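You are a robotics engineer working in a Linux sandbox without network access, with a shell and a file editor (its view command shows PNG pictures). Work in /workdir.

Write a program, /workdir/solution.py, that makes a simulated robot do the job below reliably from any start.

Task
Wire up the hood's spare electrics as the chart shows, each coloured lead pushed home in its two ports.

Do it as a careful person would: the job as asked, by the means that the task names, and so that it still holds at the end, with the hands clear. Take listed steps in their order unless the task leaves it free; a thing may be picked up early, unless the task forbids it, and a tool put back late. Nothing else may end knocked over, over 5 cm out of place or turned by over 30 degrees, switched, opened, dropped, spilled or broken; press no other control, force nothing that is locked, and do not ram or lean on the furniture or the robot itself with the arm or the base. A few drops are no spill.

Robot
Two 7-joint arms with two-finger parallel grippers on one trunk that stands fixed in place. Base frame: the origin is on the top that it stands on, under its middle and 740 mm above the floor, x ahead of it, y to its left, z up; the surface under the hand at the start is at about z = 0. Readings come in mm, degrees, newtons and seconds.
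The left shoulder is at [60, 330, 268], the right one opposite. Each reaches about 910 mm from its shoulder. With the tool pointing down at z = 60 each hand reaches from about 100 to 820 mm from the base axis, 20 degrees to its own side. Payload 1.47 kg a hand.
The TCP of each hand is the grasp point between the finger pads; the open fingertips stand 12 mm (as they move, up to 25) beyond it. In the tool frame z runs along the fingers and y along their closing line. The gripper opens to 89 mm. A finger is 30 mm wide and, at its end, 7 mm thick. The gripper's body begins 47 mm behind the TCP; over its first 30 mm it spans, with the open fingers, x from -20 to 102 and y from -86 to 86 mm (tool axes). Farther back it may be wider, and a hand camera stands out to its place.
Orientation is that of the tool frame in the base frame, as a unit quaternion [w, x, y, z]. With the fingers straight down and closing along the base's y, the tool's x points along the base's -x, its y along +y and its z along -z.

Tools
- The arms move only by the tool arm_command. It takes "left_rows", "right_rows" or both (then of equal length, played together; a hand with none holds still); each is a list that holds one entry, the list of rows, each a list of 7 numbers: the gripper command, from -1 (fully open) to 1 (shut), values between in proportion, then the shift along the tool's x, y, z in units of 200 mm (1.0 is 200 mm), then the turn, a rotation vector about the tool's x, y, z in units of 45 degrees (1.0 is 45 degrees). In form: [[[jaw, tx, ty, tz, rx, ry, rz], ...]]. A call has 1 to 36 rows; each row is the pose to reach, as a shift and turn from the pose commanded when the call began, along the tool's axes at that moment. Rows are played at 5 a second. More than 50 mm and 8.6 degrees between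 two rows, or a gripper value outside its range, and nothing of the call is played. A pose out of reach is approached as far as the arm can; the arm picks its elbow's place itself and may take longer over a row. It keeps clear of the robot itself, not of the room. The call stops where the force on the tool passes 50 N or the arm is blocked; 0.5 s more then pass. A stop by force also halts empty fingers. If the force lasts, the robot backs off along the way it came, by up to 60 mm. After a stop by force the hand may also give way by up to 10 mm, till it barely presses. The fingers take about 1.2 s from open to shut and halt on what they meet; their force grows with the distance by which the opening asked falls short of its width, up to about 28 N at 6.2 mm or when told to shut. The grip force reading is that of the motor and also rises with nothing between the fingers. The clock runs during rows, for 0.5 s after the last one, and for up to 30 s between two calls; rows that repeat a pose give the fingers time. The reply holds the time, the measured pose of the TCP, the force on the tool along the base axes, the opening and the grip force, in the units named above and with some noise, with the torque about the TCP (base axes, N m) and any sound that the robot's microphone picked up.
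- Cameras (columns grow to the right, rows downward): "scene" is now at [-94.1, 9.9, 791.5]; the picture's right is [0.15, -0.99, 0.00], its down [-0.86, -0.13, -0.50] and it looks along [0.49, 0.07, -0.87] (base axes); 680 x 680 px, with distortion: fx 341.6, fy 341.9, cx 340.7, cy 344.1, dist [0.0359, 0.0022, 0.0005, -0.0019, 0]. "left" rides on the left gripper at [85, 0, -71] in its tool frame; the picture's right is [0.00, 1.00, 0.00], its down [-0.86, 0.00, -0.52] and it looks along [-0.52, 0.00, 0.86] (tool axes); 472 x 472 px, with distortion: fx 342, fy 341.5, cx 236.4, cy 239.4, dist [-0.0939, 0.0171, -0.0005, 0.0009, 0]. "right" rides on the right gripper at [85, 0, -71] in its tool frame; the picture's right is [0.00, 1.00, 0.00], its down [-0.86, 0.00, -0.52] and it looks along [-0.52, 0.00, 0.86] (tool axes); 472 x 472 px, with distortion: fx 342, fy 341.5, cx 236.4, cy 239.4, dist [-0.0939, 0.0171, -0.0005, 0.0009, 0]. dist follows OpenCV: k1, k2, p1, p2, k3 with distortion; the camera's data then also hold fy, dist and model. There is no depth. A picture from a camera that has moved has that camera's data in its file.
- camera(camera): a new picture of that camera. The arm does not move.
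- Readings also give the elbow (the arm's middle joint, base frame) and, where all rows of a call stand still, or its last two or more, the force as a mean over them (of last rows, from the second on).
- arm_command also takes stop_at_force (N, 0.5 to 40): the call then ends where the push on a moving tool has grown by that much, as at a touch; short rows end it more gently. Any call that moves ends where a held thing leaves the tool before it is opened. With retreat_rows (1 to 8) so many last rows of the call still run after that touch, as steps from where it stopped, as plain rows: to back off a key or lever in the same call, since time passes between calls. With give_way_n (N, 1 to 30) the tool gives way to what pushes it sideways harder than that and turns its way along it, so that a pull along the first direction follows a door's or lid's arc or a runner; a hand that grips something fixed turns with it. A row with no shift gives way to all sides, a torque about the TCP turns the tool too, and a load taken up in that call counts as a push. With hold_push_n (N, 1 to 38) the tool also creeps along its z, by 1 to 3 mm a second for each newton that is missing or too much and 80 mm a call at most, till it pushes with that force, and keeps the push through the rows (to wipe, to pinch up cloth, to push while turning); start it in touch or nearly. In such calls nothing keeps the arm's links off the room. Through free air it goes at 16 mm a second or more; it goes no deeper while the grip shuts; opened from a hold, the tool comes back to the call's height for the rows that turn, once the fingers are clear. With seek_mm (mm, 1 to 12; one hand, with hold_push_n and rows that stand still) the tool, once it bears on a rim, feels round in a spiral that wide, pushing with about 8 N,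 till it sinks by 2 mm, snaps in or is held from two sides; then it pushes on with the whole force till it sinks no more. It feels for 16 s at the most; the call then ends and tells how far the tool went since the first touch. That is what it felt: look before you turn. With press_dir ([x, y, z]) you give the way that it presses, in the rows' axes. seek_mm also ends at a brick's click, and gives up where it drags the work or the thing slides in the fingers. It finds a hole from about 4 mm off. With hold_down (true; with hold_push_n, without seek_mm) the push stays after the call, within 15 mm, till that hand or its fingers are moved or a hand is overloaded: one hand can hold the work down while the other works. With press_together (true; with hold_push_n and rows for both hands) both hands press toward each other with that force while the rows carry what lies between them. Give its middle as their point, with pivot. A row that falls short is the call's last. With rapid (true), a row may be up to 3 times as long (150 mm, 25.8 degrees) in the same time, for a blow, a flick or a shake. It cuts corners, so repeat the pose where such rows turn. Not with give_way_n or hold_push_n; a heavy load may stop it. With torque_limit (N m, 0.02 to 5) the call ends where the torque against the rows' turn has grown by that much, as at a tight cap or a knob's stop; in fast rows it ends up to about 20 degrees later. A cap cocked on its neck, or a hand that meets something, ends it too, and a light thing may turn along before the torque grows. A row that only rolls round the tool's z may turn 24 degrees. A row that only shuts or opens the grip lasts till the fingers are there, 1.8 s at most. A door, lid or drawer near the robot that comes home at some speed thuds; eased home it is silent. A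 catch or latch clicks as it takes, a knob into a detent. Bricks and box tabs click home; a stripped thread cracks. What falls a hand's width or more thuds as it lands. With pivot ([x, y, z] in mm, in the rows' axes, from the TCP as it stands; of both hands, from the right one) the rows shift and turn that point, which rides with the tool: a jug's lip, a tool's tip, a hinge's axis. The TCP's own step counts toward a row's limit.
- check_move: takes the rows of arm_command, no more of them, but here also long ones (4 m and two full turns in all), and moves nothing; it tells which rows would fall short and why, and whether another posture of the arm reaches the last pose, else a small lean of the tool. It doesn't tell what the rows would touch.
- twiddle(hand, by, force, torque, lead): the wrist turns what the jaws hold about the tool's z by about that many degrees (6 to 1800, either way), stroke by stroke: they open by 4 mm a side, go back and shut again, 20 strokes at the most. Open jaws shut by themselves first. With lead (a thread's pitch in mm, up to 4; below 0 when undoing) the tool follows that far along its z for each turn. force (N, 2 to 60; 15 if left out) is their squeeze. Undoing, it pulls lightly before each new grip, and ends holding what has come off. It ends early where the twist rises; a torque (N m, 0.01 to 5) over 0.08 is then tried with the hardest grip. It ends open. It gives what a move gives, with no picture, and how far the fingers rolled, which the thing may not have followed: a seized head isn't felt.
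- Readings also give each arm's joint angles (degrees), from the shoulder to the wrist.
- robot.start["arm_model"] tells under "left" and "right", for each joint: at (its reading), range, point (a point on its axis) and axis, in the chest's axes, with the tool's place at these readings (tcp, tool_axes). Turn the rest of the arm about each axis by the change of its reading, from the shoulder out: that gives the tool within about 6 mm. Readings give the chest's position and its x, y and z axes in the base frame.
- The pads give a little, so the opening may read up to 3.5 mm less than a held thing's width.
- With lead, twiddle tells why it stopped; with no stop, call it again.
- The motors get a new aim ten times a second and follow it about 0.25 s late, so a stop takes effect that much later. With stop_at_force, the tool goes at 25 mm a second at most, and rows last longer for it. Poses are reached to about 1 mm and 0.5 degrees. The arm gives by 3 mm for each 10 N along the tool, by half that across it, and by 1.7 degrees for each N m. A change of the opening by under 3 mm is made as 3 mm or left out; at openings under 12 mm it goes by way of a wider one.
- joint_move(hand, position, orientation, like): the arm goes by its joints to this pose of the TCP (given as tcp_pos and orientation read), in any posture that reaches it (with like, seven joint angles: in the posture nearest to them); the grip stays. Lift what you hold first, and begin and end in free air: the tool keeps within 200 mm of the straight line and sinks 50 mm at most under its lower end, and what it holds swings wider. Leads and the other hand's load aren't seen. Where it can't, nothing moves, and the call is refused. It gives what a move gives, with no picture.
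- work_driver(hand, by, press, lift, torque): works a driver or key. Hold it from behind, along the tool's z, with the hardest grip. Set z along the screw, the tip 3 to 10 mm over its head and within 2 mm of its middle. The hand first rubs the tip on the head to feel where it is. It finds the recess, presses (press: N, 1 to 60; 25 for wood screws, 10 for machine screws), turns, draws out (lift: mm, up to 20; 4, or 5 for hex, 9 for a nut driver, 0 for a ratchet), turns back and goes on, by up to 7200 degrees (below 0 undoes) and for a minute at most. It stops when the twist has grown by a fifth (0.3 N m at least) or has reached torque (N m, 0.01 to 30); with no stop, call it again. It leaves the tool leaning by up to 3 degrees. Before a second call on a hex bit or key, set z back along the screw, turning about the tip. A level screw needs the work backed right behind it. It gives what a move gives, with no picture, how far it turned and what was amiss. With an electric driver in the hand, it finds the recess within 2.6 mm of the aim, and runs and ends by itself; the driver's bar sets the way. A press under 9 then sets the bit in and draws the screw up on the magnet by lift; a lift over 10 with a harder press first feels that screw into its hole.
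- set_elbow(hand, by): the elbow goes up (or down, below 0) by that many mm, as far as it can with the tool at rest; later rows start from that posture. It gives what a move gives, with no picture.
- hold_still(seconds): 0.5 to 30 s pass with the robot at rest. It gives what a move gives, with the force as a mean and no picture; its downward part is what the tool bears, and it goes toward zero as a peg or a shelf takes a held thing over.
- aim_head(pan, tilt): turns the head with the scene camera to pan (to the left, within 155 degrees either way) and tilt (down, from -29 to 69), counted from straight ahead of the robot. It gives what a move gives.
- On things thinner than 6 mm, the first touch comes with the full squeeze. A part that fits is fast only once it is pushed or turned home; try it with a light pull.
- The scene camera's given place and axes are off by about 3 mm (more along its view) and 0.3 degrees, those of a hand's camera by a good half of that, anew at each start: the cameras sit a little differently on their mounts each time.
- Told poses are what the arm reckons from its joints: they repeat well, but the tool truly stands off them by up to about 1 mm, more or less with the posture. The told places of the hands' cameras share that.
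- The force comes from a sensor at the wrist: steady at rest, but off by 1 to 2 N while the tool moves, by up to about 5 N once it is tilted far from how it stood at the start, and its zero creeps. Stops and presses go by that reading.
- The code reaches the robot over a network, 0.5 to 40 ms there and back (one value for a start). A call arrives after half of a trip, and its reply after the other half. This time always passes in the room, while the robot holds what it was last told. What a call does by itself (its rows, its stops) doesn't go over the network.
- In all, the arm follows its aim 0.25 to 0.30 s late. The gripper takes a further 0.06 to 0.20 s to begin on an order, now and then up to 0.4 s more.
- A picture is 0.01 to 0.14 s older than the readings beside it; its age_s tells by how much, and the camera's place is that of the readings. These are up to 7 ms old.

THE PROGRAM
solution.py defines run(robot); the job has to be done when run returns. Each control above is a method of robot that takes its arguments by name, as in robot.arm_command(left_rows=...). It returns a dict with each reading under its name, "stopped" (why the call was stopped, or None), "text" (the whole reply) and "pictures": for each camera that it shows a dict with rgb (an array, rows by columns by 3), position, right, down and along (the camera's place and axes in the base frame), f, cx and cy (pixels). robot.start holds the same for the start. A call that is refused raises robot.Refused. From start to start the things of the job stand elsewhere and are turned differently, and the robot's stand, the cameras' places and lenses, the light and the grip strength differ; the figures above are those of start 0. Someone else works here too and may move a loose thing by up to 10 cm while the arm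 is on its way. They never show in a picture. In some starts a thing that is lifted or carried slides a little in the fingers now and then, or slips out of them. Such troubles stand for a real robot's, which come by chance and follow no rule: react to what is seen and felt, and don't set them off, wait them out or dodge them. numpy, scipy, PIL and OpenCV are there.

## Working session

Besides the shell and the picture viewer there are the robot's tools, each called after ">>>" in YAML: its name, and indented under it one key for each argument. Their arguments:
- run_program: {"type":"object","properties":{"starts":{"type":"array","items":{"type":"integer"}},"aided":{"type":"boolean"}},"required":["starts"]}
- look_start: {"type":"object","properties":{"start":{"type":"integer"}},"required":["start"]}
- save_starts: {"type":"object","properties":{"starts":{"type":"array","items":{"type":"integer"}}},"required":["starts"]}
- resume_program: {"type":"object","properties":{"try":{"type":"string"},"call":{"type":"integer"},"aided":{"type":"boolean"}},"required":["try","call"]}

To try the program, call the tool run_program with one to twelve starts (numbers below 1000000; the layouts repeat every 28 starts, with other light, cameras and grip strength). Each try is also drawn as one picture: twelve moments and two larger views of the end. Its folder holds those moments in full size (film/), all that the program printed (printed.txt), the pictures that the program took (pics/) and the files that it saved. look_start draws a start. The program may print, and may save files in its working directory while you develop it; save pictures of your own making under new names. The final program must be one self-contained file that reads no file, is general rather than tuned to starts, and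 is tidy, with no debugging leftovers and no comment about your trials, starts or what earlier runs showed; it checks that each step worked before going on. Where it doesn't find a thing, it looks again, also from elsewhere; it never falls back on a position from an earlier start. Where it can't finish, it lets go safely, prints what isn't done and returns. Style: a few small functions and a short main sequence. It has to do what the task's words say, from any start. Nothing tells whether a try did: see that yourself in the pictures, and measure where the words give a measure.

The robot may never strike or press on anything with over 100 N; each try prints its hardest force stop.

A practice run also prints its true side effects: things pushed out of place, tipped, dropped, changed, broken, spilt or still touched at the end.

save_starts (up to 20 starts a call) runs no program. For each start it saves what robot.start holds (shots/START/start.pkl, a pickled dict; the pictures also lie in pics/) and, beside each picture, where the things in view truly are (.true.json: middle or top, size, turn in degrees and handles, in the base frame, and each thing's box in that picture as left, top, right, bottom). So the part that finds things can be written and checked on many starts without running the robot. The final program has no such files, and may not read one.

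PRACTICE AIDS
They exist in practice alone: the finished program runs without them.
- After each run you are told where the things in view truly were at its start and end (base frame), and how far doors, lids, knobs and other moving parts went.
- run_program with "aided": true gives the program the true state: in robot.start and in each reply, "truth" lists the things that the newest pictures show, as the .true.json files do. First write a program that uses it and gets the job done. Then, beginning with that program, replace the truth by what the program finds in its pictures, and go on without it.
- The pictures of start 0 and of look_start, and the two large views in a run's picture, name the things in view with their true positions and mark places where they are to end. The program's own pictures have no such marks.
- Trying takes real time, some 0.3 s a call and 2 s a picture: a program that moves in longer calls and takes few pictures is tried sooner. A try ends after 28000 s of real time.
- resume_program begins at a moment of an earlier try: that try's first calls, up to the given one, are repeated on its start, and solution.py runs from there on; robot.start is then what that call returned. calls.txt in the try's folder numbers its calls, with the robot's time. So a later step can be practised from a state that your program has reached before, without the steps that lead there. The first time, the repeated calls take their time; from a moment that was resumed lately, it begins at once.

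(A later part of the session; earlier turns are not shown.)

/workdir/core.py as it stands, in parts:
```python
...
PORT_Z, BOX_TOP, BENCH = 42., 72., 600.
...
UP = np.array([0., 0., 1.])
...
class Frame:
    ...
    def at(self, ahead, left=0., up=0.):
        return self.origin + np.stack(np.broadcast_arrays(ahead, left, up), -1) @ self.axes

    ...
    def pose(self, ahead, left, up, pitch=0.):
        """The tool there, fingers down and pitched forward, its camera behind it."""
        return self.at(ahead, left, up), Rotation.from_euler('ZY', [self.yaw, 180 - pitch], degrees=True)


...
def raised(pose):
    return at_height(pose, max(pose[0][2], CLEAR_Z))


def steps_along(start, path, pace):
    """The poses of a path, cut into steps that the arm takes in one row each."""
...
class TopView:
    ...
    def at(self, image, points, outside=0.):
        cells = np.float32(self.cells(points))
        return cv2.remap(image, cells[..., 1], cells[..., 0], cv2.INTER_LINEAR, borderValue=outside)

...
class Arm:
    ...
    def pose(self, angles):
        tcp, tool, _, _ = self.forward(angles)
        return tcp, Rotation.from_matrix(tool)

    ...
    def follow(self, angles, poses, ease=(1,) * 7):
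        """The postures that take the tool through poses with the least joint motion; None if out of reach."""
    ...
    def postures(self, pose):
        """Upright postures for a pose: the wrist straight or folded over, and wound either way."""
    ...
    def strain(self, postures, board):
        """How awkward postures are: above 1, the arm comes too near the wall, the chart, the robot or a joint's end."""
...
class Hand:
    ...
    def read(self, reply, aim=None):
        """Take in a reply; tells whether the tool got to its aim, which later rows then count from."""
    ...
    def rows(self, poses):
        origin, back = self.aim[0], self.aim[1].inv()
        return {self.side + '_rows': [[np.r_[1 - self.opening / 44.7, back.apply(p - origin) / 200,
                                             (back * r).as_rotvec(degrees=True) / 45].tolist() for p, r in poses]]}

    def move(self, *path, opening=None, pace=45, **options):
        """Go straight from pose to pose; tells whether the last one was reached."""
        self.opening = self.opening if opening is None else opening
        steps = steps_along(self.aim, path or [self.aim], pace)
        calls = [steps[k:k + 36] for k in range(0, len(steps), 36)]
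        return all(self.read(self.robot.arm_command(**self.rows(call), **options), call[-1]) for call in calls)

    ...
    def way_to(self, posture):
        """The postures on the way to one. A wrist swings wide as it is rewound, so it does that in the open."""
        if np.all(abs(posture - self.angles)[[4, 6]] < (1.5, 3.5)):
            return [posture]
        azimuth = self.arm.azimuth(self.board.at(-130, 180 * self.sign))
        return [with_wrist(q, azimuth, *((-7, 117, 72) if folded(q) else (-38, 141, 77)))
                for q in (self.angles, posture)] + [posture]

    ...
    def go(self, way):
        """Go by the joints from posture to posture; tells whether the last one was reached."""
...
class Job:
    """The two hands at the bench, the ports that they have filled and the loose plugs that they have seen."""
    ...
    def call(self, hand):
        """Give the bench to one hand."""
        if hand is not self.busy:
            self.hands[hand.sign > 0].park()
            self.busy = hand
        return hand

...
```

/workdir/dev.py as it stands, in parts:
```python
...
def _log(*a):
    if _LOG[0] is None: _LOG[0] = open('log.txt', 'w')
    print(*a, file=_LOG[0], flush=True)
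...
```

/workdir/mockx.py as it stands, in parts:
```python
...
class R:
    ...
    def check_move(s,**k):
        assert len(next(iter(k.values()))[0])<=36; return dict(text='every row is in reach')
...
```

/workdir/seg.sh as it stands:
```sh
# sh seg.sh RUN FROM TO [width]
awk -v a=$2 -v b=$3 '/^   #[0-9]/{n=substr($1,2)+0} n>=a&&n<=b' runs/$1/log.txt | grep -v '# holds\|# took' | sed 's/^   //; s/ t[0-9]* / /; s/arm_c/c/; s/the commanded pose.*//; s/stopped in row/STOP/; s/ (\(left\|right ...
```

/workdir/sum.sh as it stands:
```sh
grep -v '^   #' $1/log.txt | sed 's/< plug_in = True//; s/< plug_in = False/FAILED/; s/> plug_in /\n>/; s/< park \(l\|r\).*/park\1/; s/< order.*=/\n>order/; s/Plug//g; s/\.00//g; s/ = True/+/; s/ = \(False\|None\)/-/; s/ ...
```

>>> run_program:
  starts: [8]

```text
start 8: the program ran to its end; ended at 43 s after 21 calls; force stops 0; side effects: none; picture: runs/017_start8/film.png
truly, at the start (base frame, mm): green lead middle [-46.0, 159.0, 2.0]; green plug middle [41.0, 231.0, 6.0], turned 120.0 degrees; green plug middle [59.0, 200.0, 6.0], turned 120.0 degrees; purple lead middle [30.0, 98.0, 2.0]; purple plug middle [125.0, 159.0, 6.0], turned 114.0 degrees; purple plug middle [139.0, 126.0, 6.0], turned 114.0 degrees; brown lead middle [116.0, -37.0, 2.0]; brown plug middle [173.0, 61.0, 6.0], turned 141.0 degrees; brown plug middle [200.0, 38.0, 6.0], turned 138.0 degrees; pink lead middle [121.0, -101.0, 3.0]; pink plug middle [197.0, -24.0, 6.0], turned 127.0 degrees; pink plug middle [224.0, -46.0, 6.0], turned 123.0 degrees; blue lead middle [234.0, -91.0, 2.0]; blue plug middle [271.0, 17.0, 6.0], turned 146.0 degrees; blue plug middle [301.0, -4.0, 6.0], turned 146.0 degrees; red lead middle [304.0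, -163.0, 3.0]
truly, at the end (base frame, mm): green lead middle [-46.0, 159.0, 2.0]; green plug middle [41.0, 231.0, 6.0], turned 120.0 degrees; green plug middle [59.0, 200.0, 6.0], turned 120.0 degrees; purple lead middle [30.0, 98.0, 2.0]; purple plug middle [125.0, 159.0, 6.0], turned 114.0 degrees; purple plug middle [139.0, 126.0, 6.0], turned 114.0 degrees; brown lead middle [116.0, -37.0, 2.0]; brown plug middle [173.0, 61.0, 6.0], turned 141.0 degrees; brown plug middle [200.0, 38.0, 6.0], turned 138.0 degrees; pink lead middle [121.0, -101.0, 3.0]; pink plug middle [197.0, -24.0, 6.0], turned 127.0 degrees; pink plug middle [224.0, -46.0, 6.0], turned 123.0 degrees; blue lead middle [234.0, -91.0, 2.0]; blue plug middle [271.0, 17.0, 6.0], turned 146.0 degrees; blue plug middle [301.0, -4.0, 6.0], turned 146.0 degrees; red lead middle [304.0, -163.0, 3.0]
```

```bash
cd /workdir && grep '^X\|Error\|REFUSED\|leant' runs/017_start8/log.txt | cut -c1-260; grep '^   #' runs/017_start8/log.txt | cut -c1-140 | tail -14; cat core.py dev.py > solution.py
```

```text
X left 12 [   9.  -89.   66.  180.   59.   98. -127.] limits
X left 12 [-47.  23. 111. 161. 154. -42. 134.] strain 0.87 left hand would fall short: row 3 (row 3: the arm would meet the robot's body; short by 36.0 mm and 0.0 degrees; no clear posture reaches the last pose from here)
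X left 12 [  20.   -6.   29.  160. -174.  -38.   88.] limits
X left 18 [ 41. -45.  14. 180.  12.  63. -93.] limits
X left 18 [-26.  10.  81. 155. 170. -42. 110.] strain 0.83 left hand would fall short: row 2, 3 (row 2: the arm would meet the robot's body; short by 37.0 mm and 0.0 degrees; no clear posture reaches the last pose from here; it does with the tool turned by [2
X left 18 [  98.    3.  -49.  155. -175.  -41.   88.] limits
X left 24 [ 52. -33.  -2. 175.   1.  62. -85.] limits
   #8 joint_move REFUSED it found no way there; nothing moved
X left 24 [-14.  23.  73. 151. 159. -48. 124.] strain 0.79 not there
X left 24 [  70.   10.  -22.  150. -174.  -45.   87.] limits
   #10 joint_move REFUSED it found no way there; nothing moved
X right 12 [  75.   27.    6.  112.   13.   35. -155.] strain 0.93 not there
   #13 joint_move REFUSED it found no way there; nothing moved
X right 12 [ 64.  58.  33.  61. 159. -59.  45.] strain 1.51 not there
X right 12 [  78.   55.   -1.   61. -168.  -58.   27.] limits
   #16 joint_move REFUSED it found no way there; nothing moved
X right 18 [  72.   26.    8.  115.   23.   31. -165.] strain 0.90 not there
   #19 joint_move REFUSED it found no way there; nothing moved
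X right 18 [ 58.  56.  35.  69. 164. -52.  41.] strain 0.96 not there
X right 18 [  73.   51.    2.   69. -162.  -52.   19.] limits
X right 24 [  62.   26.   17.  118.   29.   27. -173.] limits
X right 24 [ 48.  57.  46.  75. 158. -47.  42.] strain 0.75 right hand would fall short: row 1, 2, 3 (row 1: the arm would meet the other arm; short by 61.0 mm and 0.0 degrees; no clear posture reaches the last pose from here; it does with the tool turned by [
X right 24 [  68.   49.    4.   75. -155.  -48.   10.] limits
   #8 joint_move REFUSED it found no way there; nothing moved
   #9 t18 L joint [150.2, 405.1, 544.9] y77 w88.8 F[0, 0, 0] j[-45, 0, 98, 168, -88, 122] el595 
   #10 joint_move REFUSED it found no way there; nothing moved
   #11 t20 R joint [-208.5, -135.3, 282.6] y-68 w88.8 F[0, 0, 0] j[-38, -1, 141, -1, 77, -141] el72 
   #12 t27 R joint [-240.4, -178.6, 282.3] y-69 w88.8 F[0, 0, 0] j[-7, 1, 117, 168, -72, 44] el0 
   #13 joint_move REFUSED it found no way there; nothing moved
   #14 t27 R joint [-240.4, -178.6, 282.1] y-69 w88.8 F[-1, 0, 0] j[-7, 1, 117, 168, -72, 44] el-0 
   #15 t33 R joint [-208.7, -135.2, 283.1] y-67 w88.8 F[0, 0, 0] j[-38, -1, 141, 0, 77, -143] el73 
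   #16 joint_move REFUSED it found no way there; nothing moved
   #17 t34 R joint [-208.7, -135.3, 282.8] y-67 w88.8 F[0, 0, 0] j[-38, -1, 141, 0, 77, -142] el74 
   #18 t40 R joint [-241.1, -179.1, 282.7] y-64 w88.8 F[0, 0, 0] j[-7, 6, 117, 169, -72, 38] el3 
   #19 joint_move REFUSED it found no way there; nothing moved
   #20 t43 R joint [-55.0, 299.8, 169.9] y-0 w88.8 F[0, 0, 0] j[39, 57, 91, 165, -52, 42] el6 
   # check right hand would fall short: row 1, 2, 3 (row 1: the arm would meet the other arm; short by 61.0 mm and 0.0 degrees; no clear pos
```

```bash
cd /workdir && cat > exp.py <<'E'

def lean_pose(board, port, gap, roll, up=0):
    lean = Rotation.from_rotvec(roll * board.axes[0], degrees=True)
    return board.at(-gap - 21, port, PORT_Z + up) + lean.apply(UP * 22.5), lean * board.pose(0, 0, 0)[1]
def _run(robot):
    job = Job(robot)
    for hand in job.hands:
        job.call(hand); hand.move(opening=14)
        for roll in (0, 10, 18, 26):
            path = [lean_pose(job.board, 360, 34, roll, 56), lean_pose(job.board, 360, 26, roll), lean_pose(job.board, 360, -2, roll), lean_pose(job.board, 360, -10, roll)]
            top = raised(path[0]); top = (top[0] - 70 * job.board.axes[1], top[1])
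            for q in hand.arm.postures(top):
                al = hand.arm.follow(q, steps_along(top, path, 45))
                if not al: _log('X', hand.side, roll, np.degrees(q).round(), 'no reach'); continue
                st = hand.arm.strain(al, job.board)
                if abs(np.degrees(al)[:, 3]).max() > 172 or abs(np.degrees(al)[:, 6]).max() > 170 or st > 1.2: continue
                ok = hand.go(hand.way_to(q))
                t = robot.check_move(**hand.rows(path))['text'] if ok else 'not there'
                _log('X', hand.side, roll, np.degrees(al[-1]).round(), 'strain %.2f' % st, t[:400])
E
cat core.py dev.py exp.py > solution.py
```

```text
(no output)
```

>>> run_program:
  starts: [8]

```text
start 8: the program ran to its end; ended at 125 s after 54 calls; force stops 0; side effects: none; picture: runs/018_start8/film.png
truly, at the start (base frame, mm): green lead middle [-46.0, 159.0, 2.0]; green plug middle [41.0, 231.0, 6.0], turned 120.0 degrees; green plug middle [59.0, 200.0, 6.0], turned 120.0 degrees; purple lead middle [30.0, 98.0, 2.0]; purple plug middle [125.0, 159.0, 6.0], turned 114.0 degrees; purple plug middle [139.0, 126.0, 6.0], turned 114.0 degrees; brown lead middle [116.0, -37.0, 2.0]; brown plug middle [173.0, 61.0, 6.0], turned 141.0 degrees; brown plug middle [200.0, 38.0, 6.0], turned 138.0 degrees; pink lead middle [121.0, -101.0, 3.0]; pink plug middle [197.0, -24.0, 6.0], turned 127.0 degrees; pink plug middle [224.0, -46.0, 6.0], turned 123.0 degrees; blue lead middle [234.0, -91.0, 2.0]; blue plug middle [271.0, 17.0, 6.0], turned 146.0 degrees; blue plug middle [301.0, -4.0, 6.0], turned 146.0 degrees; red lead middle [304.0, -163.0, 3.0]
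truly, at the end (base frame, mm): green lead middle [-46.0, 159.0, 2.0]; green plug middle [41.0, 231.0, 6.0], turned 120.0 degrees; green plug middle [59.0, 200.0, 6.0], turned 120.0 degrees; purple lead middle [30.0, 98.0, 2.0]; purple plug middle [125.0, 159.0, 6.0], turned 114.0 degrees; purple plug middle [139.0, 126.0, 6.0], turned 114.0 degrees; brown lead middle [116.0, -37.0, 2.0]; brown plug middle [173.0, 61.0, 6.0], turned 141.0 degrees; brown plug middle [200.0, 38.0, 6.0], turned 138.0 degrees; pink lead middle [121.0, -101.0, 3.0]; pink plug middle [197.0, -24.0, 6.0], turned 127.0 degrees; pink plug middle [224.0, -46.0, 6.0], turned 123.0 degrees; blue lead middle [234.0, -91.0, 2.0]; blue plug middle [271.0, 17.0, 6.0], turned 146.0 degrees; blue plug middle [301.0, -4.0, 6.0], turned 146.0 degrees; red lead middle [304.0, -163.0, 3.0]
```

```bash
cd /workdir && grep '^X\|Error\|leant' runs/018_start8/log.txt | cut -c1-360 | sed 's/the arm would meet//; s/hand would fall short//'; cat core.py dev.py > solution.py
```

```text
X left 0 [ 63. -61.   1. 170.   1.  71. -72.] no reach
X left 0 [ 83. -23. -19. 170. 166. -33. 121.] strain 0.95 left : row 3, 4 (row 3:  the robot's body; short by 7.0 mm and 0.0 degrees; no clear posture reaches the last pose from here; it does with the tool turned by [11.0, 11.0, 0.0] degrees about the base axes)
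X left 0 [  40.  -22.   10.  169. -173.  -32.   89.] strain 0.95 left : row 3, 4 (row 3:  the robot's body; short by 7.0 mm and 0.0 degrees; no clear posture reaches the last pose from here; it does with the tool turned by [11.0, 11.0, 0.0] degrees about the base axes)
X left 10 [-53.  23. 117. 163. 155. -41. 134.] strain 0.88 left : row 3 (row 3:  the robot's body; short by 9.0 mm and 0.0 degrees; another posture of the arm reaches the last pose)
X left 10 [  27.   -8.   21.  161. -174.  -37.   88.] strain 0.88 every row is in reach
X left 18 [-26.  10.  80. 155. 171. -42. 109.] strain 0.83 left : row 2, 3, 4 (row 2:  the robot's body; short by 28.0 mm and 0.0 degrees; another posture of the arm reaches the last pose)
X left 18 [ -53.  -11.   98.  155. -165.  -43.   75.] strain 0.83 every row is in reach
X left 26 [ -8.  22.  65. 149. 162. -49. 121.] strain 0.78 not there
X left 26 [  66.   12.  -19.  148. -174.  -47.   87.] strain 0.78 every row is in reach
X right 10 [  76.   27.    5.  111.    9.   36. -152.] strain 0.97 right : row 1, 2, 3, 4 (row 1:  the other arm; short by 32.0 mm and 0.0 degrees; another posture of the arm reaches the last pose)
X right 18 [  71.   26.    9.  115.   22.   31. -165.] strain 0.88 every row is in reach
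X right 18 [ 58.  55.  35.  69. 164. -52.  41.] strain 0.96 right : row 2 (row 2:  the other arm; short by 19.0 mm and 0.0 degrees; another posture of the arm reaches the last pose)
X right 18 [  73.   51.    2.   69. -162.  -52.   19.] strain 0.79 every row is in reach
X right 26 [  33.   35.   46.  120.   -2.   22. -153.] strain 0.74 every row is in reach
X right 26 [ 46.  57.  47.  77. 159. -46.  41.] strain 0.74 every row is in reach
X right 26 [  66.   48.    5.   77. -153.  -46.    7.] strain 0.74 not there
```

```bash
cd /workdir
ls runs/016_start119/view*.pkl | tail -1; sh seg.sh 016_start119 1398 1440 150; python lv.py raw 119:104,105,106,107,108,160,161,162,163
```

```text
runs/016_start119/view162.pkl
#1398 L joint [-31.2,-15.2,170.0] y-0 w22.1 F[0,0,0] j[23,-1,96,0,61,-131] el296 
#1400 L c2 [-21.8,-15.0,104.9] y0 w22.1 F[0,0,0] j[28,-1,99,0,52,-132] el281 
#1401 L c11 [-21.8,-15.5,62.9] y0 w22.1 F[0,0,0] j[32,0,101,0,47,-131] el270 
#1402 L c1 [-21.7,-12.6,62.5] y-1 w12.8 F[-1,5,2] j[32,0,101,0,47,-132] el271 
lgrasp+
#1403 L c7 [-21.1,-12.8,62.3] y-1 w12.5 F[-22,14,11] j[33,1,99,0,49,-133] el270 
press-15+
#1404 L c1 [-21.1,-12.9,62.8] y-1 w21.8 F[0,-1,1] j[33,1,99,0,49,-133] el270 
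#1405 L c2 [-29.6,-12.9,62.4] y-1 w21.8 F[0,0,0] j[32,1,101,0,48,-132] el272 
#1406 L c3 [-29.7,-13.3,107.4] y-1 w21.8 F[1,0,0] j[28,-1,99,1,54,-133] el282 
#1407 L c2 [-29.2,-12.7,170.3] y-1 w21.8 F[0,0,0] j[24,0,95,0,63,-133] el297 
#1408 L joint [-30.8,15.7,170.1] y-0 w21.8 F[1,0,0] j[18,0,103,0,58,-133] el316 
#1410 L c2 [-21.7,14.6,104.4] y-0 w21.8 F[1,0,0] j[25,0,106,0,50,-133] el298 
#1411 L c11 [-21.3,14.6,71.2] y-0 w21.8 F[1,0,0] j[28,1,107,0,45,-133] el289 STOP 11: F; 
#1412 L c1 [-21.3,14.5,71.3] y-0 w21.8 F[1,0,1] j[28,1,107,0,45,-133] el289 
#1413 L c2 [-29.9,15.1,72.3] y-0 w21.8 F[2,2,3] j[27,1,108,-1,45,-132] el292 
#1414 L c2 [-31.0,14.7,106.4] y-0 w21.8 F[0,0,0] j[23,2,107,-1,49,-132] el302 
#1415 L c2 [-30.2,15.0,169.6] y-0 w21.8 F[0,0,0] j[18,2,103,-1,58,-132] el318 
lgrasp-#1411
press15-
#1416 L joint [-30.9,235.2,170.6] y-0 w21.8 F[1,0,0] j[-6,-5,134,0,52,-153] el414 
#1418 L c2 [-22.0,235.6,104.3] y-0 w21.8 F[1,0,0] j[2,-5,136,0,41,-154] el392 
#1419 L c11 [-21.8,234.9,62.8] y-0 w21.8 F[0,0,0] j[8,-4,138,1,34,-155] el378 
#1420 L c1 [-21.8,235.3,62.6] y-0 w12.2 F[0,1,0] j[8,-4,138,1,34,-155] el378 
lgrasp+
#1421 L c7 [-19.5,235.1,60.6] y-0 w12.2 F[-20,4,8] j[10,-4,136,2,36,-156] el375 
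press235+
#1422 L c1 [-19.3,235.1,60.7] y-0 w21.1 F[1,0,0] j[10,-4,136,1,36,-156] el375 
#1423 L c2 [-29.7,234.6,60.7] y-0 w21.8 F[1,0,0] j[8,-4,138,1,35,-155] el377 
#1424 L c3 [-29.4,234.5,107.0] y-0 w21.8 F[1,0,0] j[2,-4,136,0,43,-154] el393 
#1425 L c2 [-29.7,234.6,170.3] y-0 w21.8 F[1,1,0] j[-5,-3,132,0,54,-154] el410 
#1426 L joint [-133.5,420.2,637.2] y44 w21.8 F[1,0,0] j[-45,0,98,-1,88,-142] el427 
< park left = None
#1427 R joint [-125.0,-179.4,282.1] y-26 w22.4 F[0,-1,1] j[-38,-1,141,0,77,-142] el-270 
#1428 R joint [-119.2,-232.8,281.8] y17 w22.4 F[0,-2,1] j[-7,1,117,168,-72,-2] el-235 
#1429 R joint [-30.8,-295.2,169.8] y0 w22.4 F[1,-1,1] j[16,21,108,173,-58,-2] el-278 
#1431 R c2 [-23.9,-295.4,104.0] y-0 w22.4 F[1,-1,1] j[22,20,111,170,-49,1] el-287 
#1432 R c11 [-24.0,-295.9,63.5] y-0 w22.4 F[0,-1,3] j[28,28,113,162,-44,9] el-305 
#1433 R c1 [-24.3,-295.4,61.9] y0 w12.2 F[0,1,1] j[28,28,113,162,-44,9] el-305 
rgrasp+
#1434 R c7 [-22.5,-295.0,61.6] y-0 w11.5 F[-22,2,6] j[30,28,110,161,-46,9] el-308 
press-295+
#1435 R c1 [-22.2,-294.9,61.5] y-0 w21.8 F[1,-1,1] j[30,28,110,161,-46,9] el-308 
#1436 R c2 [-31.8,-295.2,61.0] y-0 w21.8 F[1,-1,1] j[28,28,113,162,-45,9] el-306 
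#1437 R c3 [-32.3,-294.3,107.0] y-0 w21.8 F[0,-1,1] j[24,30,111,165,-51,6] el-301 
#1438 R c2 [-32.1,-295.0,170.5] y-0 w21.8 F[1,-1,1] j[18,33,107,169,-60,3] el-292 
< check = None
#1439 R c1 [-32.0,-294.8,170.0] y-0 w21.8 F[1,-1,1] j[19,33,107,168,-60,3] el-292 
#1440 R joint [-256.7,-290.6,544.9] y-3 w21.8 F[0,-2,-1] j[-45,0,98,167,-88,5] el-245 
< park right = None
real 3906 sTraceback (most recent call last):
  File "/workdir/lv.py", line 30, in <module>
    V=lv(f'{d}/view{int(n):03d}.pkl'); ims+=draw(V,min(1.5,620/V.known.shape[1]),both=sys.argv[1]=='both',title=f'{r}:{n}')
  File "/workdir/lv.py", line 5, in lv
    pic,o,y,a=pickle.load(open(f,'rb')); pic['rgb']=cv2.imdecode(pic['rgb'],1); V=TopView(pic,Frame(o,y),*a); V.pic=pic; return V
                          ~~~~^^^^^^^^
FileNotFoundError: [Errno 2] No such file or directory: 'runs/016_start119/view163.pkl'
```

View /workdir/v/a.png

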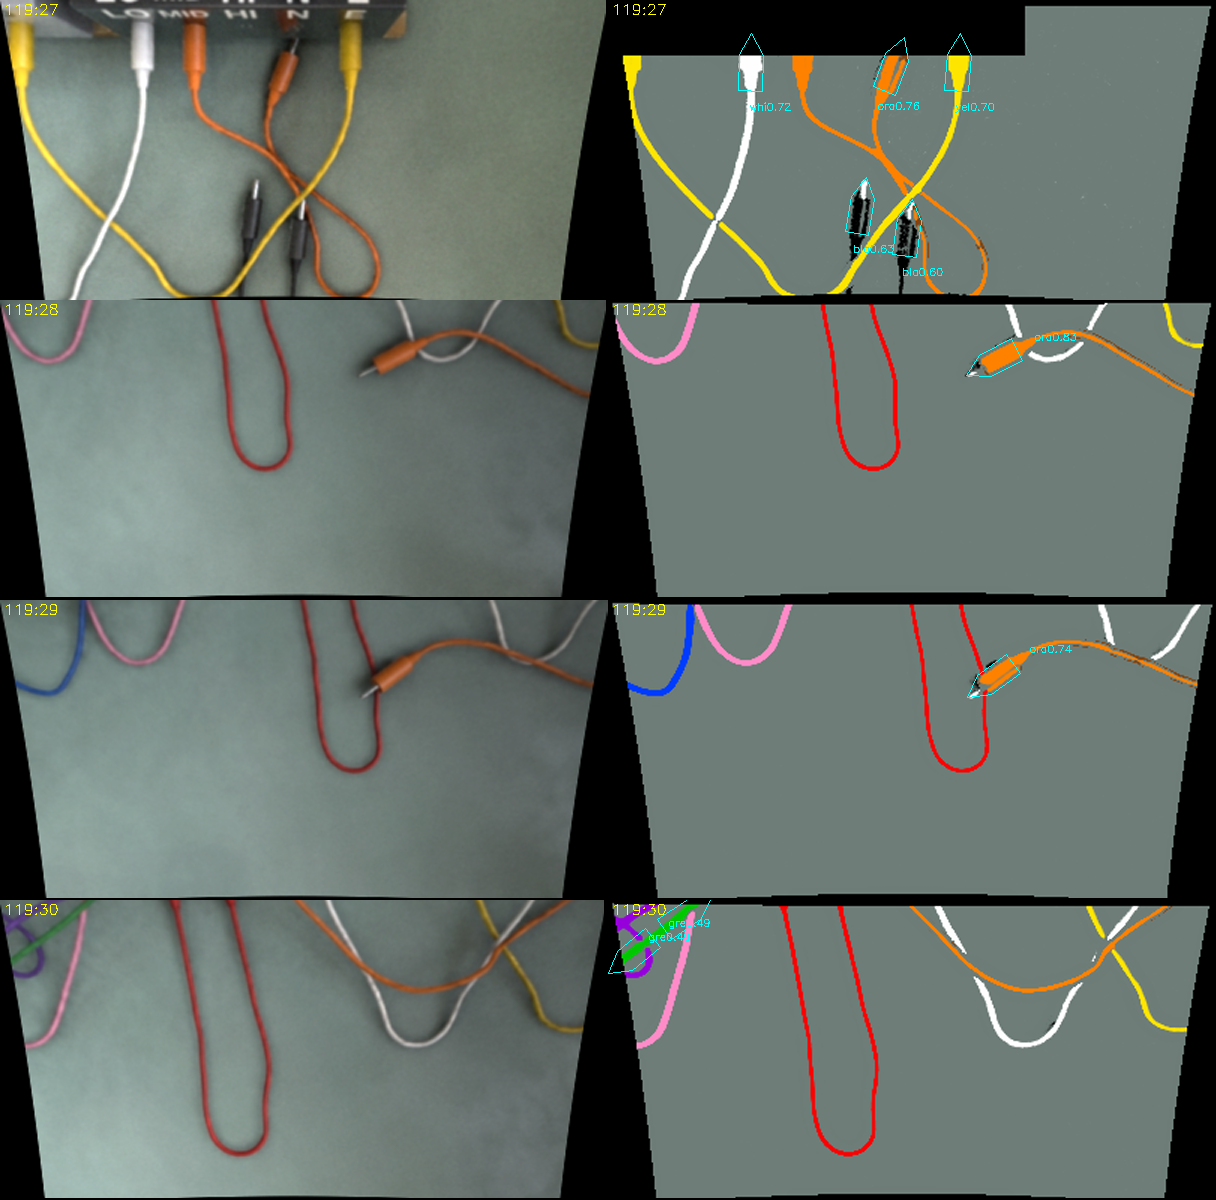

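```bash
cd /workdir && rm v/a.png; python lv.py raw 119:104,105,106,160,161,162 && echo ok
```

```text
ok
```

View /workdir/v/a.png

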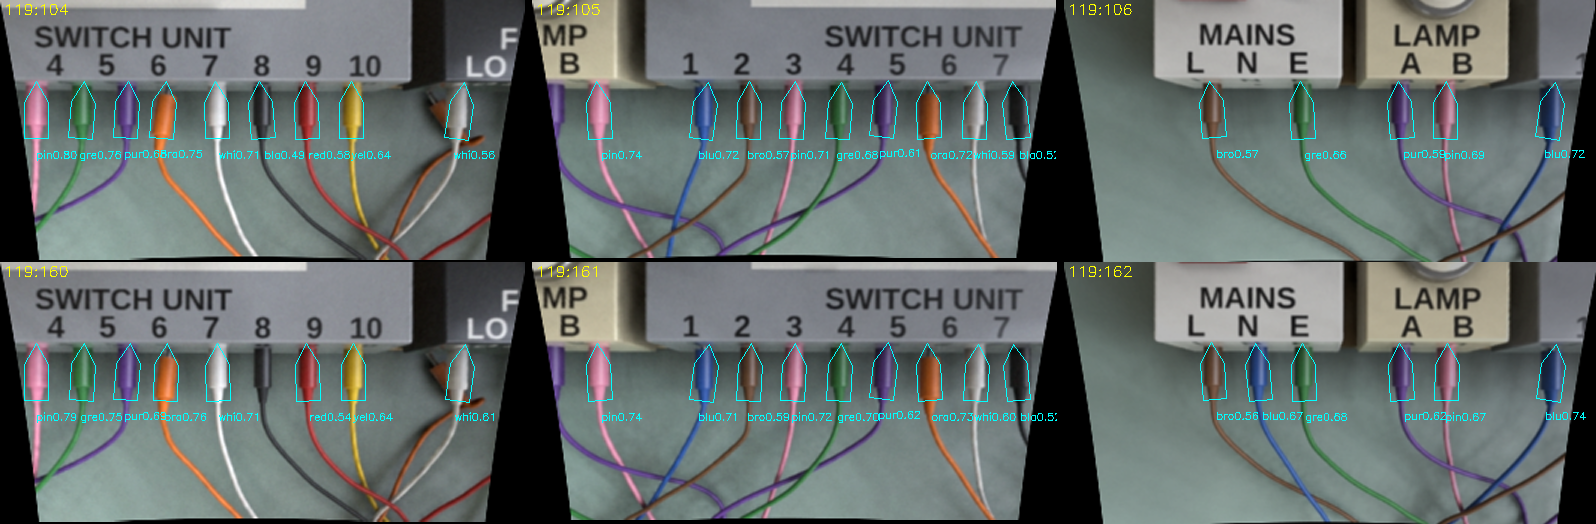

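```bash
cd /workdir && for s in 112 113 114 116 118 121 122 125 130; do echo == $s; sh sum.sh runs/016_start$s 420 | grep -v '^>order\|^ *$\|plain' | awk '/^> check/ {sub(/check.*[0-9] [lr]grasp/,"check grasp"); print substr($0,1,0) substr($0,length($0)-110); next} /DRAW|LAY|STOP|grasp-|push-?[0-9]*-|NOTF|FAIL|LOST|pop|REFUS|leant|CHECK|seek/' ; done
```

```text
== 112
> purple v10 ((-95,320 y39 s0.77)) DRAW#186 lgrasp+ pop push235+ ->((-220,60 y0 s1)) v11 ((-208,94 y-113)) B9+0:23 lgrasp+ push15+s 
> yellow v16 ((-87,-190 y-2) (-76,-154 y-6 s0.81)) rgrasp+ push-135+ 
> yellow v17 ((-72,-201 y-21)) rgrasp+ push-325+s 
> white v18 ((-73,-111 y18) (-86,-76 y9 s0.84)) rgrasp+ push-45+ 
> white v19 ((-61,-116 y-16)) rgrasp+ push-205+ 
> orange v20 ((-59,-249 y11 s0.79) (-52,-284 y12 s0.78)) rgrasp+ push-235+ 
> orange v21 ((-32,-288 y11 s0.79)) rgrasp+ push-15+ 
> red v22 ((-46,6 y-5) (-49,-30 y-6 s0.76)) B9+60:34 rgrasp-#391 v23 ((-45,5 y-5) (-48,-30 y-6 s0.81)) LAY40#398 rgrasp+ v24 C44+0:22->(F(-220,-90 y0) F(-220,90 y0) 440) v25 ((-216,-92 y3)) rgrasp+ push-105-(seek#432) rgrasp+ press-105+SNAP 
> red v26 ((-222,61 y83)) rgrasp+ push-265+s 
> black v28 ((-105,-201 y-75 s0.61)) LAY40#476 rgrasp+ v29 C154+0:10->(F(-220,-120 y0) F(-220,60 y0) 440) v32 ((-180,63 y61)) rgrasp+ push-75+s 
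> black v33 ((-117,-71 y55 s0.79)) DRAW#527 rgrasp+ pop push-295+ ->((-220,-90 y0 s1)) v34 ((-196,-117 y115)) DRAW#547 rgrasp+ pop push-295+ ->((-250,-90 y0 s1)) v35 ((-226,-130 y133)) rgrasp+ push-75+ 
.25 -1.25 -2.25 -2.25 -1.5 -1.5 -1.5 -2.0 -2.0 -2.0 -1.75 -2.0 -1.5 -2.5 -1.5 -0.75 -1.75 < check- real 1932 s 
   #164 joint_move REFUSED it found no way there; nothing moved
   #166 joint_move REFUSED it found no way there; nothing moved
== 113
> pink v8 ((-39,156 y-10)) DRAW#143 lgrasp+ pop push205+ ->((-220,0 y0 s1)) v9 ((-211,19 y-108)) lgrasp+ push75+s 
> purple v11 ((-46,300 y5)) DRAW#200 lgrasp+ pop push235+ ->((-220,60 y0 s1)) v12 ((-203,25 y-104)) lgrasp+ push15+ 
> white v17 ((-62,-141 y13) (-70,-106 y13 s0.88)) rgrasp+ push-45+ 
> white v18 ((-56,-142 y-26)) rgrasp+ push-205+s 
> black v19 ((-61,-256 y15) (-51,-290 y16 s0.81)) rgrasp+ push-295+ 
> black v20 ((-51,-246 y11)) rgrasp+ push-75+ 
> yellow v21 ((-57,-216 y9) (-62,-181 y8 s0.83)) B9+24:25 rgrasp+ push-325+s 
> yellow v22 ((-68,-183 y34 s0.75)) DRAW#380 rgrasp+ pop push-325+s ->((-220,-60 y0 s1)) v23 ((-188,-94 y91)) B9+60:26 rgrasp+ push-135+s 
> red v24 ((-98,-25 y0) (-98,-60 y2 s0.65)) B9+48:32 rgrasp+ push-105+s 
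> red v25 ((-105,-12 y47)) rgrasp+ push-265+s 
> orange v26 ((-144,-369 y20) (-156,-335 y20 s0.82)) rgrasp+ push-235+s 
> orange v27 ((-105,-375 y-51)) rgrasp+ push-15+s 
0 -0.25 0.0 1.0 -1.0 -1.25 -0.25 1.0 -0.25 -1.0 0.0 1.0 0.0 1.0 -0.5 -1.5 -1.25 -0.5 -0.5 < check- real 1745 s 
== 114
> purple v8 ((-45,333 y16)) DRAW#143 lgrasp+ pop push235+ ->((-220,30 y0 s1)) v9 ((-218,75 y-112)) lgrasp+ push15+ 
> brown v12 ((-146,144 y47)) B9+48:31 lgrasp-#212 v13 ((-135,174 y72)) DRAW#220 lgrasp+ pop push360+s ->((-220,180 y0 s1)) v14 ((-192,181 y-87)) B9+24:30 lgrasp+ push105+s 
> yellow v19 ((-38,-188 y-1) (-38,-224 y-0 s0.84)) rgrasp+ push-135+ 
> yellow v20 ((-38,-224 y-18)) rgrasp+ push-325+s 
> red v21 ((-51,-25 y-23) (-66,-58 y-21 s0.83)) rgrasp+ push-105+s 
> red v22 ((-45,-25 y16)) rgrasp+ push-265+s 
> white v23 ((-96,-108 y-9 s0.79) (-101,-143 y-10 s0.60)) rgrasp+ push-45+s 
> white NOTFOUND DRAW#449 rgrasp+ pop push-205+ ->((-220,0 y0 s1)) v34 ((-224,-28 y102)) rgrasp+ push-45+s 
> black v35 ((-111,-257 y12 s0.72) (-104,-292 y13 s0.69)) B9+36:35 rgrasp+ push-295+ 
> black v36 ((-110,-228 y42)) DRAW#508 rgrasp+ pop push-295+ ->((-220,-30 y0 s1)) v37 ((-187,-15 y74)) rgrasp+ push-75+ 
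> orange v38 ((-141,-373 y6) (-145,-337 y5 s0.81)) rgrasp+ push-235+s 
> orange v39 ((-127,-380 y-59)) rgrasp+ LOST#578 push-15-(seek#578) rgrasp+ press-15+SNAP 
> check grasp+ press-295+ rgrasp+ press-205+ < check- real 1934 s 
   #19 joint_move REFUSED it found no way there; nothing moved
== 116
> pink v5 ((-46,125 y-36) (-68,100 y-40 s0.84)) LAY40#86 lgrasp+ v6 C74+0:1->(F(-220,60 y0) F(-220,240 y0) 440) v7 ((-189,79 y-29)) lgrasp+ push75-(seek#122) v8 ((-185,247 y65)) lgrasp+ push205+ 
> pink v9 ((-178,97 y-95)) lgrasp+ ELBOW#161 off 94 push75-(seek#164) v10 ((-167,111 y-99)) lgrasp+ push75-(seek#188) v11 ((-162,128 y-99)) B9+0:21 lgrasp+ push75+ 
> purple v12 ((-117,266 y-10) (-112,302 y-9 s0.82)) B9+36:33 lgrasp-#220 v13 ((-119,280 y11) (-112,301 y3 s0.80)) LAY40#228 lgrasp+ v14 C64+0:3->(F(-220,240 y0) F(-220,60 y0) 440) v15 ((-202,212 y-62)) lgrasp+ push235+ 
> black v23 ((-94,-253 y19) (-85,-279 y12 s0.81)) rgrasp+ push-295+s 
> black v24 ((-73,-232 y24)) DRAW#404 rgrasp+ pop push-75+ ->((-220,120 y0 s1)) v25 ((-205,146 y96 s0.78)) rgrasp+ push-295+s 
> yellow v26 ((-74,-214 y7) (-80,-179 y5 s0.85)) rgrasp+ push-135+ 
> yellow v27 ((-22,-229 y3)) rgrasp+ push-325+ 
> white v28 ((-107,-112 y11) (-108,-144 y7 s0.77)) rgrasp+ push-45+ 
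> white NOTFOUND DRAW#562 rgrasp+ pop push-205+ ->((-220,30 y0 s1)) v42 ((-226,-16 y105)) rgrasp+ push-45+ 
> red v43 ((-104,-28 y-0) (-105,-64 y-7 s0.72)) B9+48:28 rgrasp-#606 v44 ((-104,-29 y-0) (-104,-63 y-5 s0.69)) rgrasp+ push-105+s 
> red v46 ((-97,-54 y25)) DRAW#637 rgrasp+ pop push-105+ ->((-220,90 y0 s1)) v47 ((-220,47 y105)) rgrasp+ push-265+s 
> orange v48 ((-60,-360 y-4) (-59,-327 y3 s0.78)) B9+24:16 rgrasp+ push-235+s 
> orange v49 ((-72,-361 y-36)) rgrasp+ push-15+ 
> check grasp+ press-45+ rgrasp+ press-205+ rgrasp+ press135+ < check- real 2564 s 
== 118
> brown v7 ((-119,199 y5 s0.73) (-119,208 y-3 s0.71)) LAY40#118 lgrasp+ LOST#130 STOP10#130 v8 C124+0:1->(F(-220,30 y-40) F(-220,-150 y-40) 440) v9 ((-224,-11 y-111)) lgrasp+ push105+ 
> green v14 ((-116,237 y71 s0.63)) DRAW#231 lgrasp+ pop push300+ ->((-220,60 y0 s1)) v19 ((-148,78 y-51)) DRAW#269 lgrasp+ pop push300+ ->((-220,-0 y0 s1)) v20 ((-192,25 y-83)) lgrasp+ push45+ 
> yellow v23 ((-106,-214 y-5) (-103,-178 y-8 s0.84)) rgrasp+ push-135+ 
> yellow v24 ((-76,-230 y-14)) rgrasp+ push-325+ 
> red v25 ((-42,-55 y8) (-55,-23 y6 s0.83)) rgrasp+ push-105+s 
> red v26 ((-53,-22 y20)) rgrasp+ push-265+s 
> white v27 ((-89,-81 y58) (-64,-107 y31 s0.67)) rgrasp+ push-45+ 
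> white v28 ((-24,-80 y9)) DRAW#422 rgrasp+ pop push-205+s ->((-220,-30 y0 s1)) v33 ((-110,-170 y-5 s0.70)) DRAW#463 rgrasp+ pop push-45+ ->((-250,-150 y0 s1)) v38 ((-111,-185 y-8)) DRAW#503 rgrasp+ pop push-205+s ->((-220,30 y0 s1)) v39 ((-211,-38 y73)) rgrasp+ push-45+s 
> orange v40 ((-90,-380 y-4) (-87,-344 y-4 s0.81)) rgrasp+ push-235+ 
> orange v41 ((-84,-379 y-41)) rgrasp+ push-15+ 
> black v42 ((-142,-285 y-0) (-138,-249 y-0 s0.64)) rgrasp+ push-295+ 
> black v43 ((-123,-216 y49)) B9+60:31 rgrasp-#606 v44 ((-107,-197 y53 s0.76)) DRAW#614 rgrasp+ pop push-295+ ->((-220,-120 y0 s1)) v46 ((-161,-13 y73)) rgrasp+ push-75+ 
> check grasp+ press-205+ < check- real 2541 s 
== 121
> purple v10 ((-101,323 y42)) DRAW#182 lgrasp+ pop push235+s ->((-220,60 y0 s1)) v11 ((-209,82 y-108)) lgrasp+ push15+ 
> white v16 ((-80,-98 y4) (-77,-134 y4 s0.86)) rgrasp+ push-45+ 
> white v17 ((-70,-136 y-26)) rgrasp+ push-205+s 
> yellow v18 ((-133,-214 y-10) (-128,-179 y-11 s0.81)) CHECK#309 B9+60:31 rgrasp-#315 v19 ((-136,-221 y-27) (-115,-184 y-19 s0.78)) rgrasp+ push-325-(seek#337) rgrasp-#343 press-325- v20 ((-108,-168 y45 s0.69)) B9+48:27 rgrasp+ push-135+ 
> yellow v22 ((-36,-315 y-38 s0.78)) DRAW#376 rgrasp+ pop push-135+ ->((-220,60 y0 s1)) v23 ((-209,12 y114)) rgrasp+ push-325+s 
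> black v24 ((-65,-255 y-48) (-101,-201 y-87 s0.78)) B9+60:38 rgrasp-#420 v25 ((-102,-223 y-80 s0.76) (-65,-256 y-27 s0.71)) LAY40#428 lgrasp+ v26 C84+0:2->(F(-220,0 y0) F(-220,180 y0) 440) v27 ((-184,21 y28)) rgrasp+ push-75+ 
> black v28 ((-216,136 y79)) rgrasp+ push-295+ 
> red v29 ((-68,-24 y4) (-61,-60 y9 s0.81)) rgrasp+ push-105+s 
> red v30 ((-42,-62 y41)) DRAW#508 rgrasp+ pop push-265+ ->((-220,-30 y0 s1)) v31 ((-205,-66 y102)) rgrasp+ push-105+s 
> orange v32 ((-78,-388 y29) (-95,-357 y28 s0.81)) rgrasp+ push-235+ 
> orange v33 ((-67,-387 y-39)) rgrasp+ push-15+s 
> check grasp+ press135+ < check- real 2032 s 
== 122
> purple v9 ((-96,263 y-26) (-80,296 y-26 s0.83)) LAY40#163 rgrasp+ v10 C64+0:2->(F(-220,180 y0) F(-220,-0 y0) 440) v11 ((-210,26 y-52)) rgrasp+ push15+s 
> white v17 ((-80,-88 y7) (-75,-124 y7 s0.84)) rgrasp+ push-45+ 
> white v18 ((-67,-128 y-23)) rgrasp+ push-205+ 
> yellow v19 ((-121,-206 y24) (-134,-172 y24 s0.71)) rgrasp+ push-325+s 
> yellow v20 ((-132,-173 y56 s0.73)) B9+24:19 rgrasp+ push-135+s 
> black v21 ((-45,-264 y1 s0.73) (-48,-227 y-4 s0.68)) rgrasp+ push-295+s 
> black v22 ((-38,-224 y-6 s0.70)) DRAW#366 rgrasp+ pop push-295+ ->((-220,-30 y0 s1)) v23 ((-202,-52 y94)) rgrasp+ push-75+s 
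> red v24 ((-113,-17 y3) (-115,-52 y-4 s0.78)) B9+24:18 rgrasp+ push-105+ 
> red v25 ((-110,-5 y48)) rgrasp+ push-265+ 
> orange v26 ((-27,-415 y-31) (-9,-384 y-31 s0.77)) LAY40#445 rgrasp+ v27 C84+0:3->(F(-220,-0 y0) F(-220,180 y0) 440) v28 ((-197,50 y51 s0.77)) rgrasp+ push-15+ 
> orange v39 ((-149,206 y56 s0.77)) B9+60:37 rgrasp+ push-235+s 
> check grasp+ press-45+ < check- real 1815 s 
== 125
> blue v6 ((-39,70 y-38 s0.77)) DRAW#113 lgrasp+ pop ELBOW#123 off 124 push330+ ->((-250,180 y0 s1)) v7 ((-226,193 y-112)) lgrasp+ push135+s 
> purple v9 ((-82,261 y57)) DRAW#173 lgrasp+ pop push235+ ->((-220,60 y0 s1)) v10 ((-211,1 y-95)) lgrasp+ push15+s 
> brown v13 ((-125,145 y-23 s0.78)) LAY40#256 lgrasp+ v14 C94+0:1->(F(-220,180 y0) F(-220,0 y0) 440) v15 ((-219,40 y-34)) lgrasp+ push105+s 
> white v19 ((-57,-80 y3) (-55,-117 y2 s0.82)) rgrasp+ push-45+ 
> white v20 ((-52,-118 y-14)) rgrasp+ push-205+ 
> black v21 ((-50,-293 y0 s0.77) (-49,-257 y-0 s0.77)) rgrasp+ push-295+ 
> black v22 ((-46,-254 y-0 s0.70)) rgrasp+ push-75+ 
> orange v23 ((-73,-339 y0) (-73,-375 y0 s0.80)) rgrasp+ push-235+s 
> orange v24 ((-80,-373 y-40)) rgrasp+ push-15+ 
> yellow v25 ((-130,-186 y-21) (-143,-220 y-20 s0.74)) CHECK#441 B9+48:28 rgrasp-#447 v26 ((-130,-186 y-22) (-143,-222 y-21 s0.76)) LAY40#455 lgrasp+ v27 C64+0:2->(F(-220,0 y0) F(-220,180 y0) 440) v28 ((-207,29 y-10)) rgrasp+ push-135-(seek#493) rgrasp+ press-135+SNAP 
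> yellow v30 ((-216,109 y93)) rgrasp+ push-325+ 
> red v31 ((-110,-4 y-4) (-108,-40 y2 s0.80)) rgrasp+ push-105+ 
> red v32 ((-108,4 y47)) rgrasp+ push-265+ 
.0 0.0 -1.75 -2.75 -3.75 -0.75 -1.75 -2.0 -1.0 -1.75 -1.75 -1.0 0.0 -0.25 -0.25 -0.25 0.0 < check- real 1951 s 
   #250 joint_move REFUSED it found no way there; nothing moved
== 130
> yellow v15 ((-113,-176 y-10) (-119,-211 y-9 s0.85)) rgrasp+ push-135+s 
> yellow v16 ((-105,-225 y-45)) rgrasp+ push-325+s 
> white v17 ((-90,-99 y0) (-89,-135 y0 s0.87)) rgrasp+ push-45+ 
> white v18 ((-83,-138 y-32 s0.73)) rgrasp+ push-205+s 
> red v19 ((-80,-15 y0) (-83,-50 y0 s0.62)) B9+48:26 rgrasp+ push-105+s 
> red v20 ((-79,-11 y35)) rgrasp+ push-265+s 
> black v21 ((-158,-286 y8) (-183,-248 y-6 s0.77)) rgrasp+ push-295-(seek#392) rgrasp+ press-295+SNAP 
> black v22 ((-178,-244 y-11 s0.69)) B9+24:18 rgrasp+ push-75+s 
> orange v23 ((-230,-380 y-71)) B9+24:17 rgrasp+ push-235+s 
> orange v24 ((-126,-192 y19 s0.73)) DRAW#447 rgrasp+ pop push-15+ ->((-220,180 y0 s1)) v25 ((-206,143 y69)) rgrasp+ push-235+s 
> check grasp+ press-205+ rgrasp+ press-45+ < check- real 1698 s 
```

```bash
cd /workdir && for d in runs/016_start* runs/015_start*; do grep -B3 -A1 'passed 50\|force on the tool pass\|stopped in row.*force on the tool [^c]' $d/log.txt | grep '^   #[0-9]' | sed 's/^   //; s/ t[0-9]* / /; s/arm_c/c/; s/the commanded pose.*/CP/; s/stopped in row/STOP/; s/ (\(left\|right\) hand)//; s/, /,/g; s/ j\[.*el[-0-9]*//; s/the force on the tool changed by as much as was asked/F/' | cut -c1-170 | head -9; done | head -50; grep -ho 'stopped in row [0-9]* ([a-z]* hand): [^;]*' runs/016_*/log.txt | sed 's/.*hand): //; s/[0-9][0-9]*/N/g' | sort | uniq -c
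```

```text
#219 L c2 [-161.2,273.7,79.7] y-10 w22.0 F[0,0,-1] 
#220 L c24 [-125.0,267.5,29.1] y-10 w22.0 F[0,0,1] 
#221 L c1 [-124.2,263.0,36.9] y-10 w2.5 F[1,1,1] STOP 1: the force on the tool passed its limit at 50 N (the readings are from after the stop); CP
#222 L c1 [-125.6,262.3,37.3] y-10 w22.0 F[-2,0,3] 
#314 R c3 [-195.1,-165.3,79.6] y-11 w22.0 F[0,0,0] 
#315 R c29 [-136.8,-176.9,28.5] y-11 w22.0 F[1,0,1] 
#316 R c1 [-135.4,-176.5,35.5] y-11 w8.0 F[-1,0,4] STOP 1: the force on the tool passed its limit at 52 N (the readings are from after the stop); CP
#317 R c1 [-135.5,-176.4,35.8] y-11 w21.6 F[0,0,1] 
#838 R c1 [-23.0,-206.1,62.2] y-0 w12.0 F[1,1,0] 
#839 R c8 [-19.8,-205.8,61.3] y-0 w11.6 F[-22,-1,5] 
#840 R c1 [-13.6,-204.7,61.4] y-0 w21.6 F[-2,2,1] STOP 1: the force on the tool passed its limit at 50 N (the readings are from after the stop); CP
#841 R c2 [-23.0,-206.1,62.0] y-0 w21.6 F[0,1,0] 
    144 it sank and bears again, or is held from two sides
      1 the arm was blocked (arm near the robot's body)
      1 the arm was blocked (forearm on something outside)
    577 the force on the tool changed by as much as was asked
      2 the force on the tool passed its limit at N N (the readings are from after the stop)
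      2 the held thing left the tool
```

```bash
cd /workdir && cat > t13.py <<'E'
import re,glob,numpy as np,sys
rows=[]
for f in sorted(glob.glob('runs/%s_start*/log.txt'%sys.argv[1])):
    L=open(f).read().split('\n')
    for i,l in enumerate(L):
        m=re.match(r'   # pushed grip_z (\S+) dz (\S+) calls (\d+) end \[(.*)\]',l)
        if m:
            n=int(m[3]); calls=[x for x in L[max(0,i-14):i] if re.match(r'   #\d',x)]
            P=[np.array(eval(re.search(r'\[(.*?)\]',x)[0])) for x in calls[-n-1:]]
            port=float(re.match(r'push(-?\d+)',L[i+1])[1]); end=np.array(eval('['+m[4]+']')); off=end-P[-1]
            rows.append((f[14:-8],calls[-1].split()[2],port,n,float(m[1]),*(P[1]+off-(0,port,0)),*(end-(0,port,0)),'+' in L[i+1]))
A=np.array([r[2:] for r in rows],float); S=np.array([r[1] for r in rows]); R=np.array([r[0] for r in rows])
np.set_printoptions(precision=1,suppress=True,linewidth=150)
print('n',len(A),'calls',np.bincount(A[:,1].astype(int)))
print('first stop a hist',np.histogram(A[:,3],[-50,-38,-36,-34,-32,-30,-28,-26,-24,-20])[0])
for s in 'LR':
  for name,k in (('direct',A[:,1]==2),('seek',(A[:,1]>2)&(A[:,-1]>0))):
    k=k&(S==s); print(s,name,k.sum(),'grip',A[k,2].mean().round(1),'stop',A[k,3:6].mean(0),'end',A[k,6:9].mean(0),'sd',A[k,6:9].std(0),'dz',(A[k,8]-A[k,5]).mean().round(2),'dv',(A[k,7]-A[k,4]).mean().round(2))
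for r in sorted(set(R)):
  print(r,*['%s %d/%d dv %.1f dz %.1f'%(s,k.sum(),((R==r)&(S==s)).sum(),(A[k,7]-A[k,4]).mean(),(A[k,8]-A[k,5]).mean()) for s in 'LR' for k in [(R==r)&(S==s)&(A[:,1]>2)&(A[:,-1]>0)] if k.any()])
E
python t13.py 016
```

```text
n 307 calls [  0   0 152 126  14   3   9   3]
first stop a hist [  1   4  19  74  43 119  46   1   0]
L direct 57 grip 27.9 stop [-28.6   0.1  63.8] end [-20.   0.  64.] sd [0.7 0.3 0.9] dz 0.17 dv -0.05
L seek 67 grip 28.3 stop [-32.4   0.1  64. ] end [-16.2  -0.3  64.6] sd [1.2 0.6 1. ] dz 0.6 dv -0.42
R direct 95 grip 27.8 stop [-28.6   0.1  63.7] end [-19.6   0.1  63.9] sd [0.8 0.3 1. ] dz 0.15 dv -0.01
R seek 75 grip 28.2 stop [-32.5   0.2  63.9] end [-15.9   0.5  64.5] sd [1.6 0.6 1.3] dz 0.58 dv 0.3
112 L 8/10 dv -0.2 dz 1.0 R 3/13 dv 0.1 dz 1.4
113 L 5/12 dv -0.0 dz 1.0 R 8/11 dv 0.7 dz 0.5
114 L 6/12 dv -0.8 dz 0.8 R 6/12 dv -0.1 dz 0.8
116 L 6/12 dv -0.4 dz 0.4 R 6/14 dv -0.0 dz 0.5
118 L 5/12 dv 0.0 dz 1.0 R 5/14 dv 0.3 dz 0.6
119 L 4/13 dv -0.4 dz -0.4 R 8/16 dv -0.4 dz -0.2
121 L 6/11 dv -0.0 dz 0.2 R 5/13 dv 0.4 dz 0.6
122 L 6/9 dv -0.8 dz 0.5 R 6/12 dv 0.5 dz 0.5
125 L 9/12 dv -0.4 dz 0.3 R 1/10 dv -0.5 dz 1.1
130 L 6/8 dv -0.4 dz 0.8 R 10/13 dv 0.9 dz 1.0
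137 L 6/10 dv -1.2 dz 0.8 R 7/13 dv 0.2 dz 0.8
36 R 10/37 dv 0.3 dz 0.3
```

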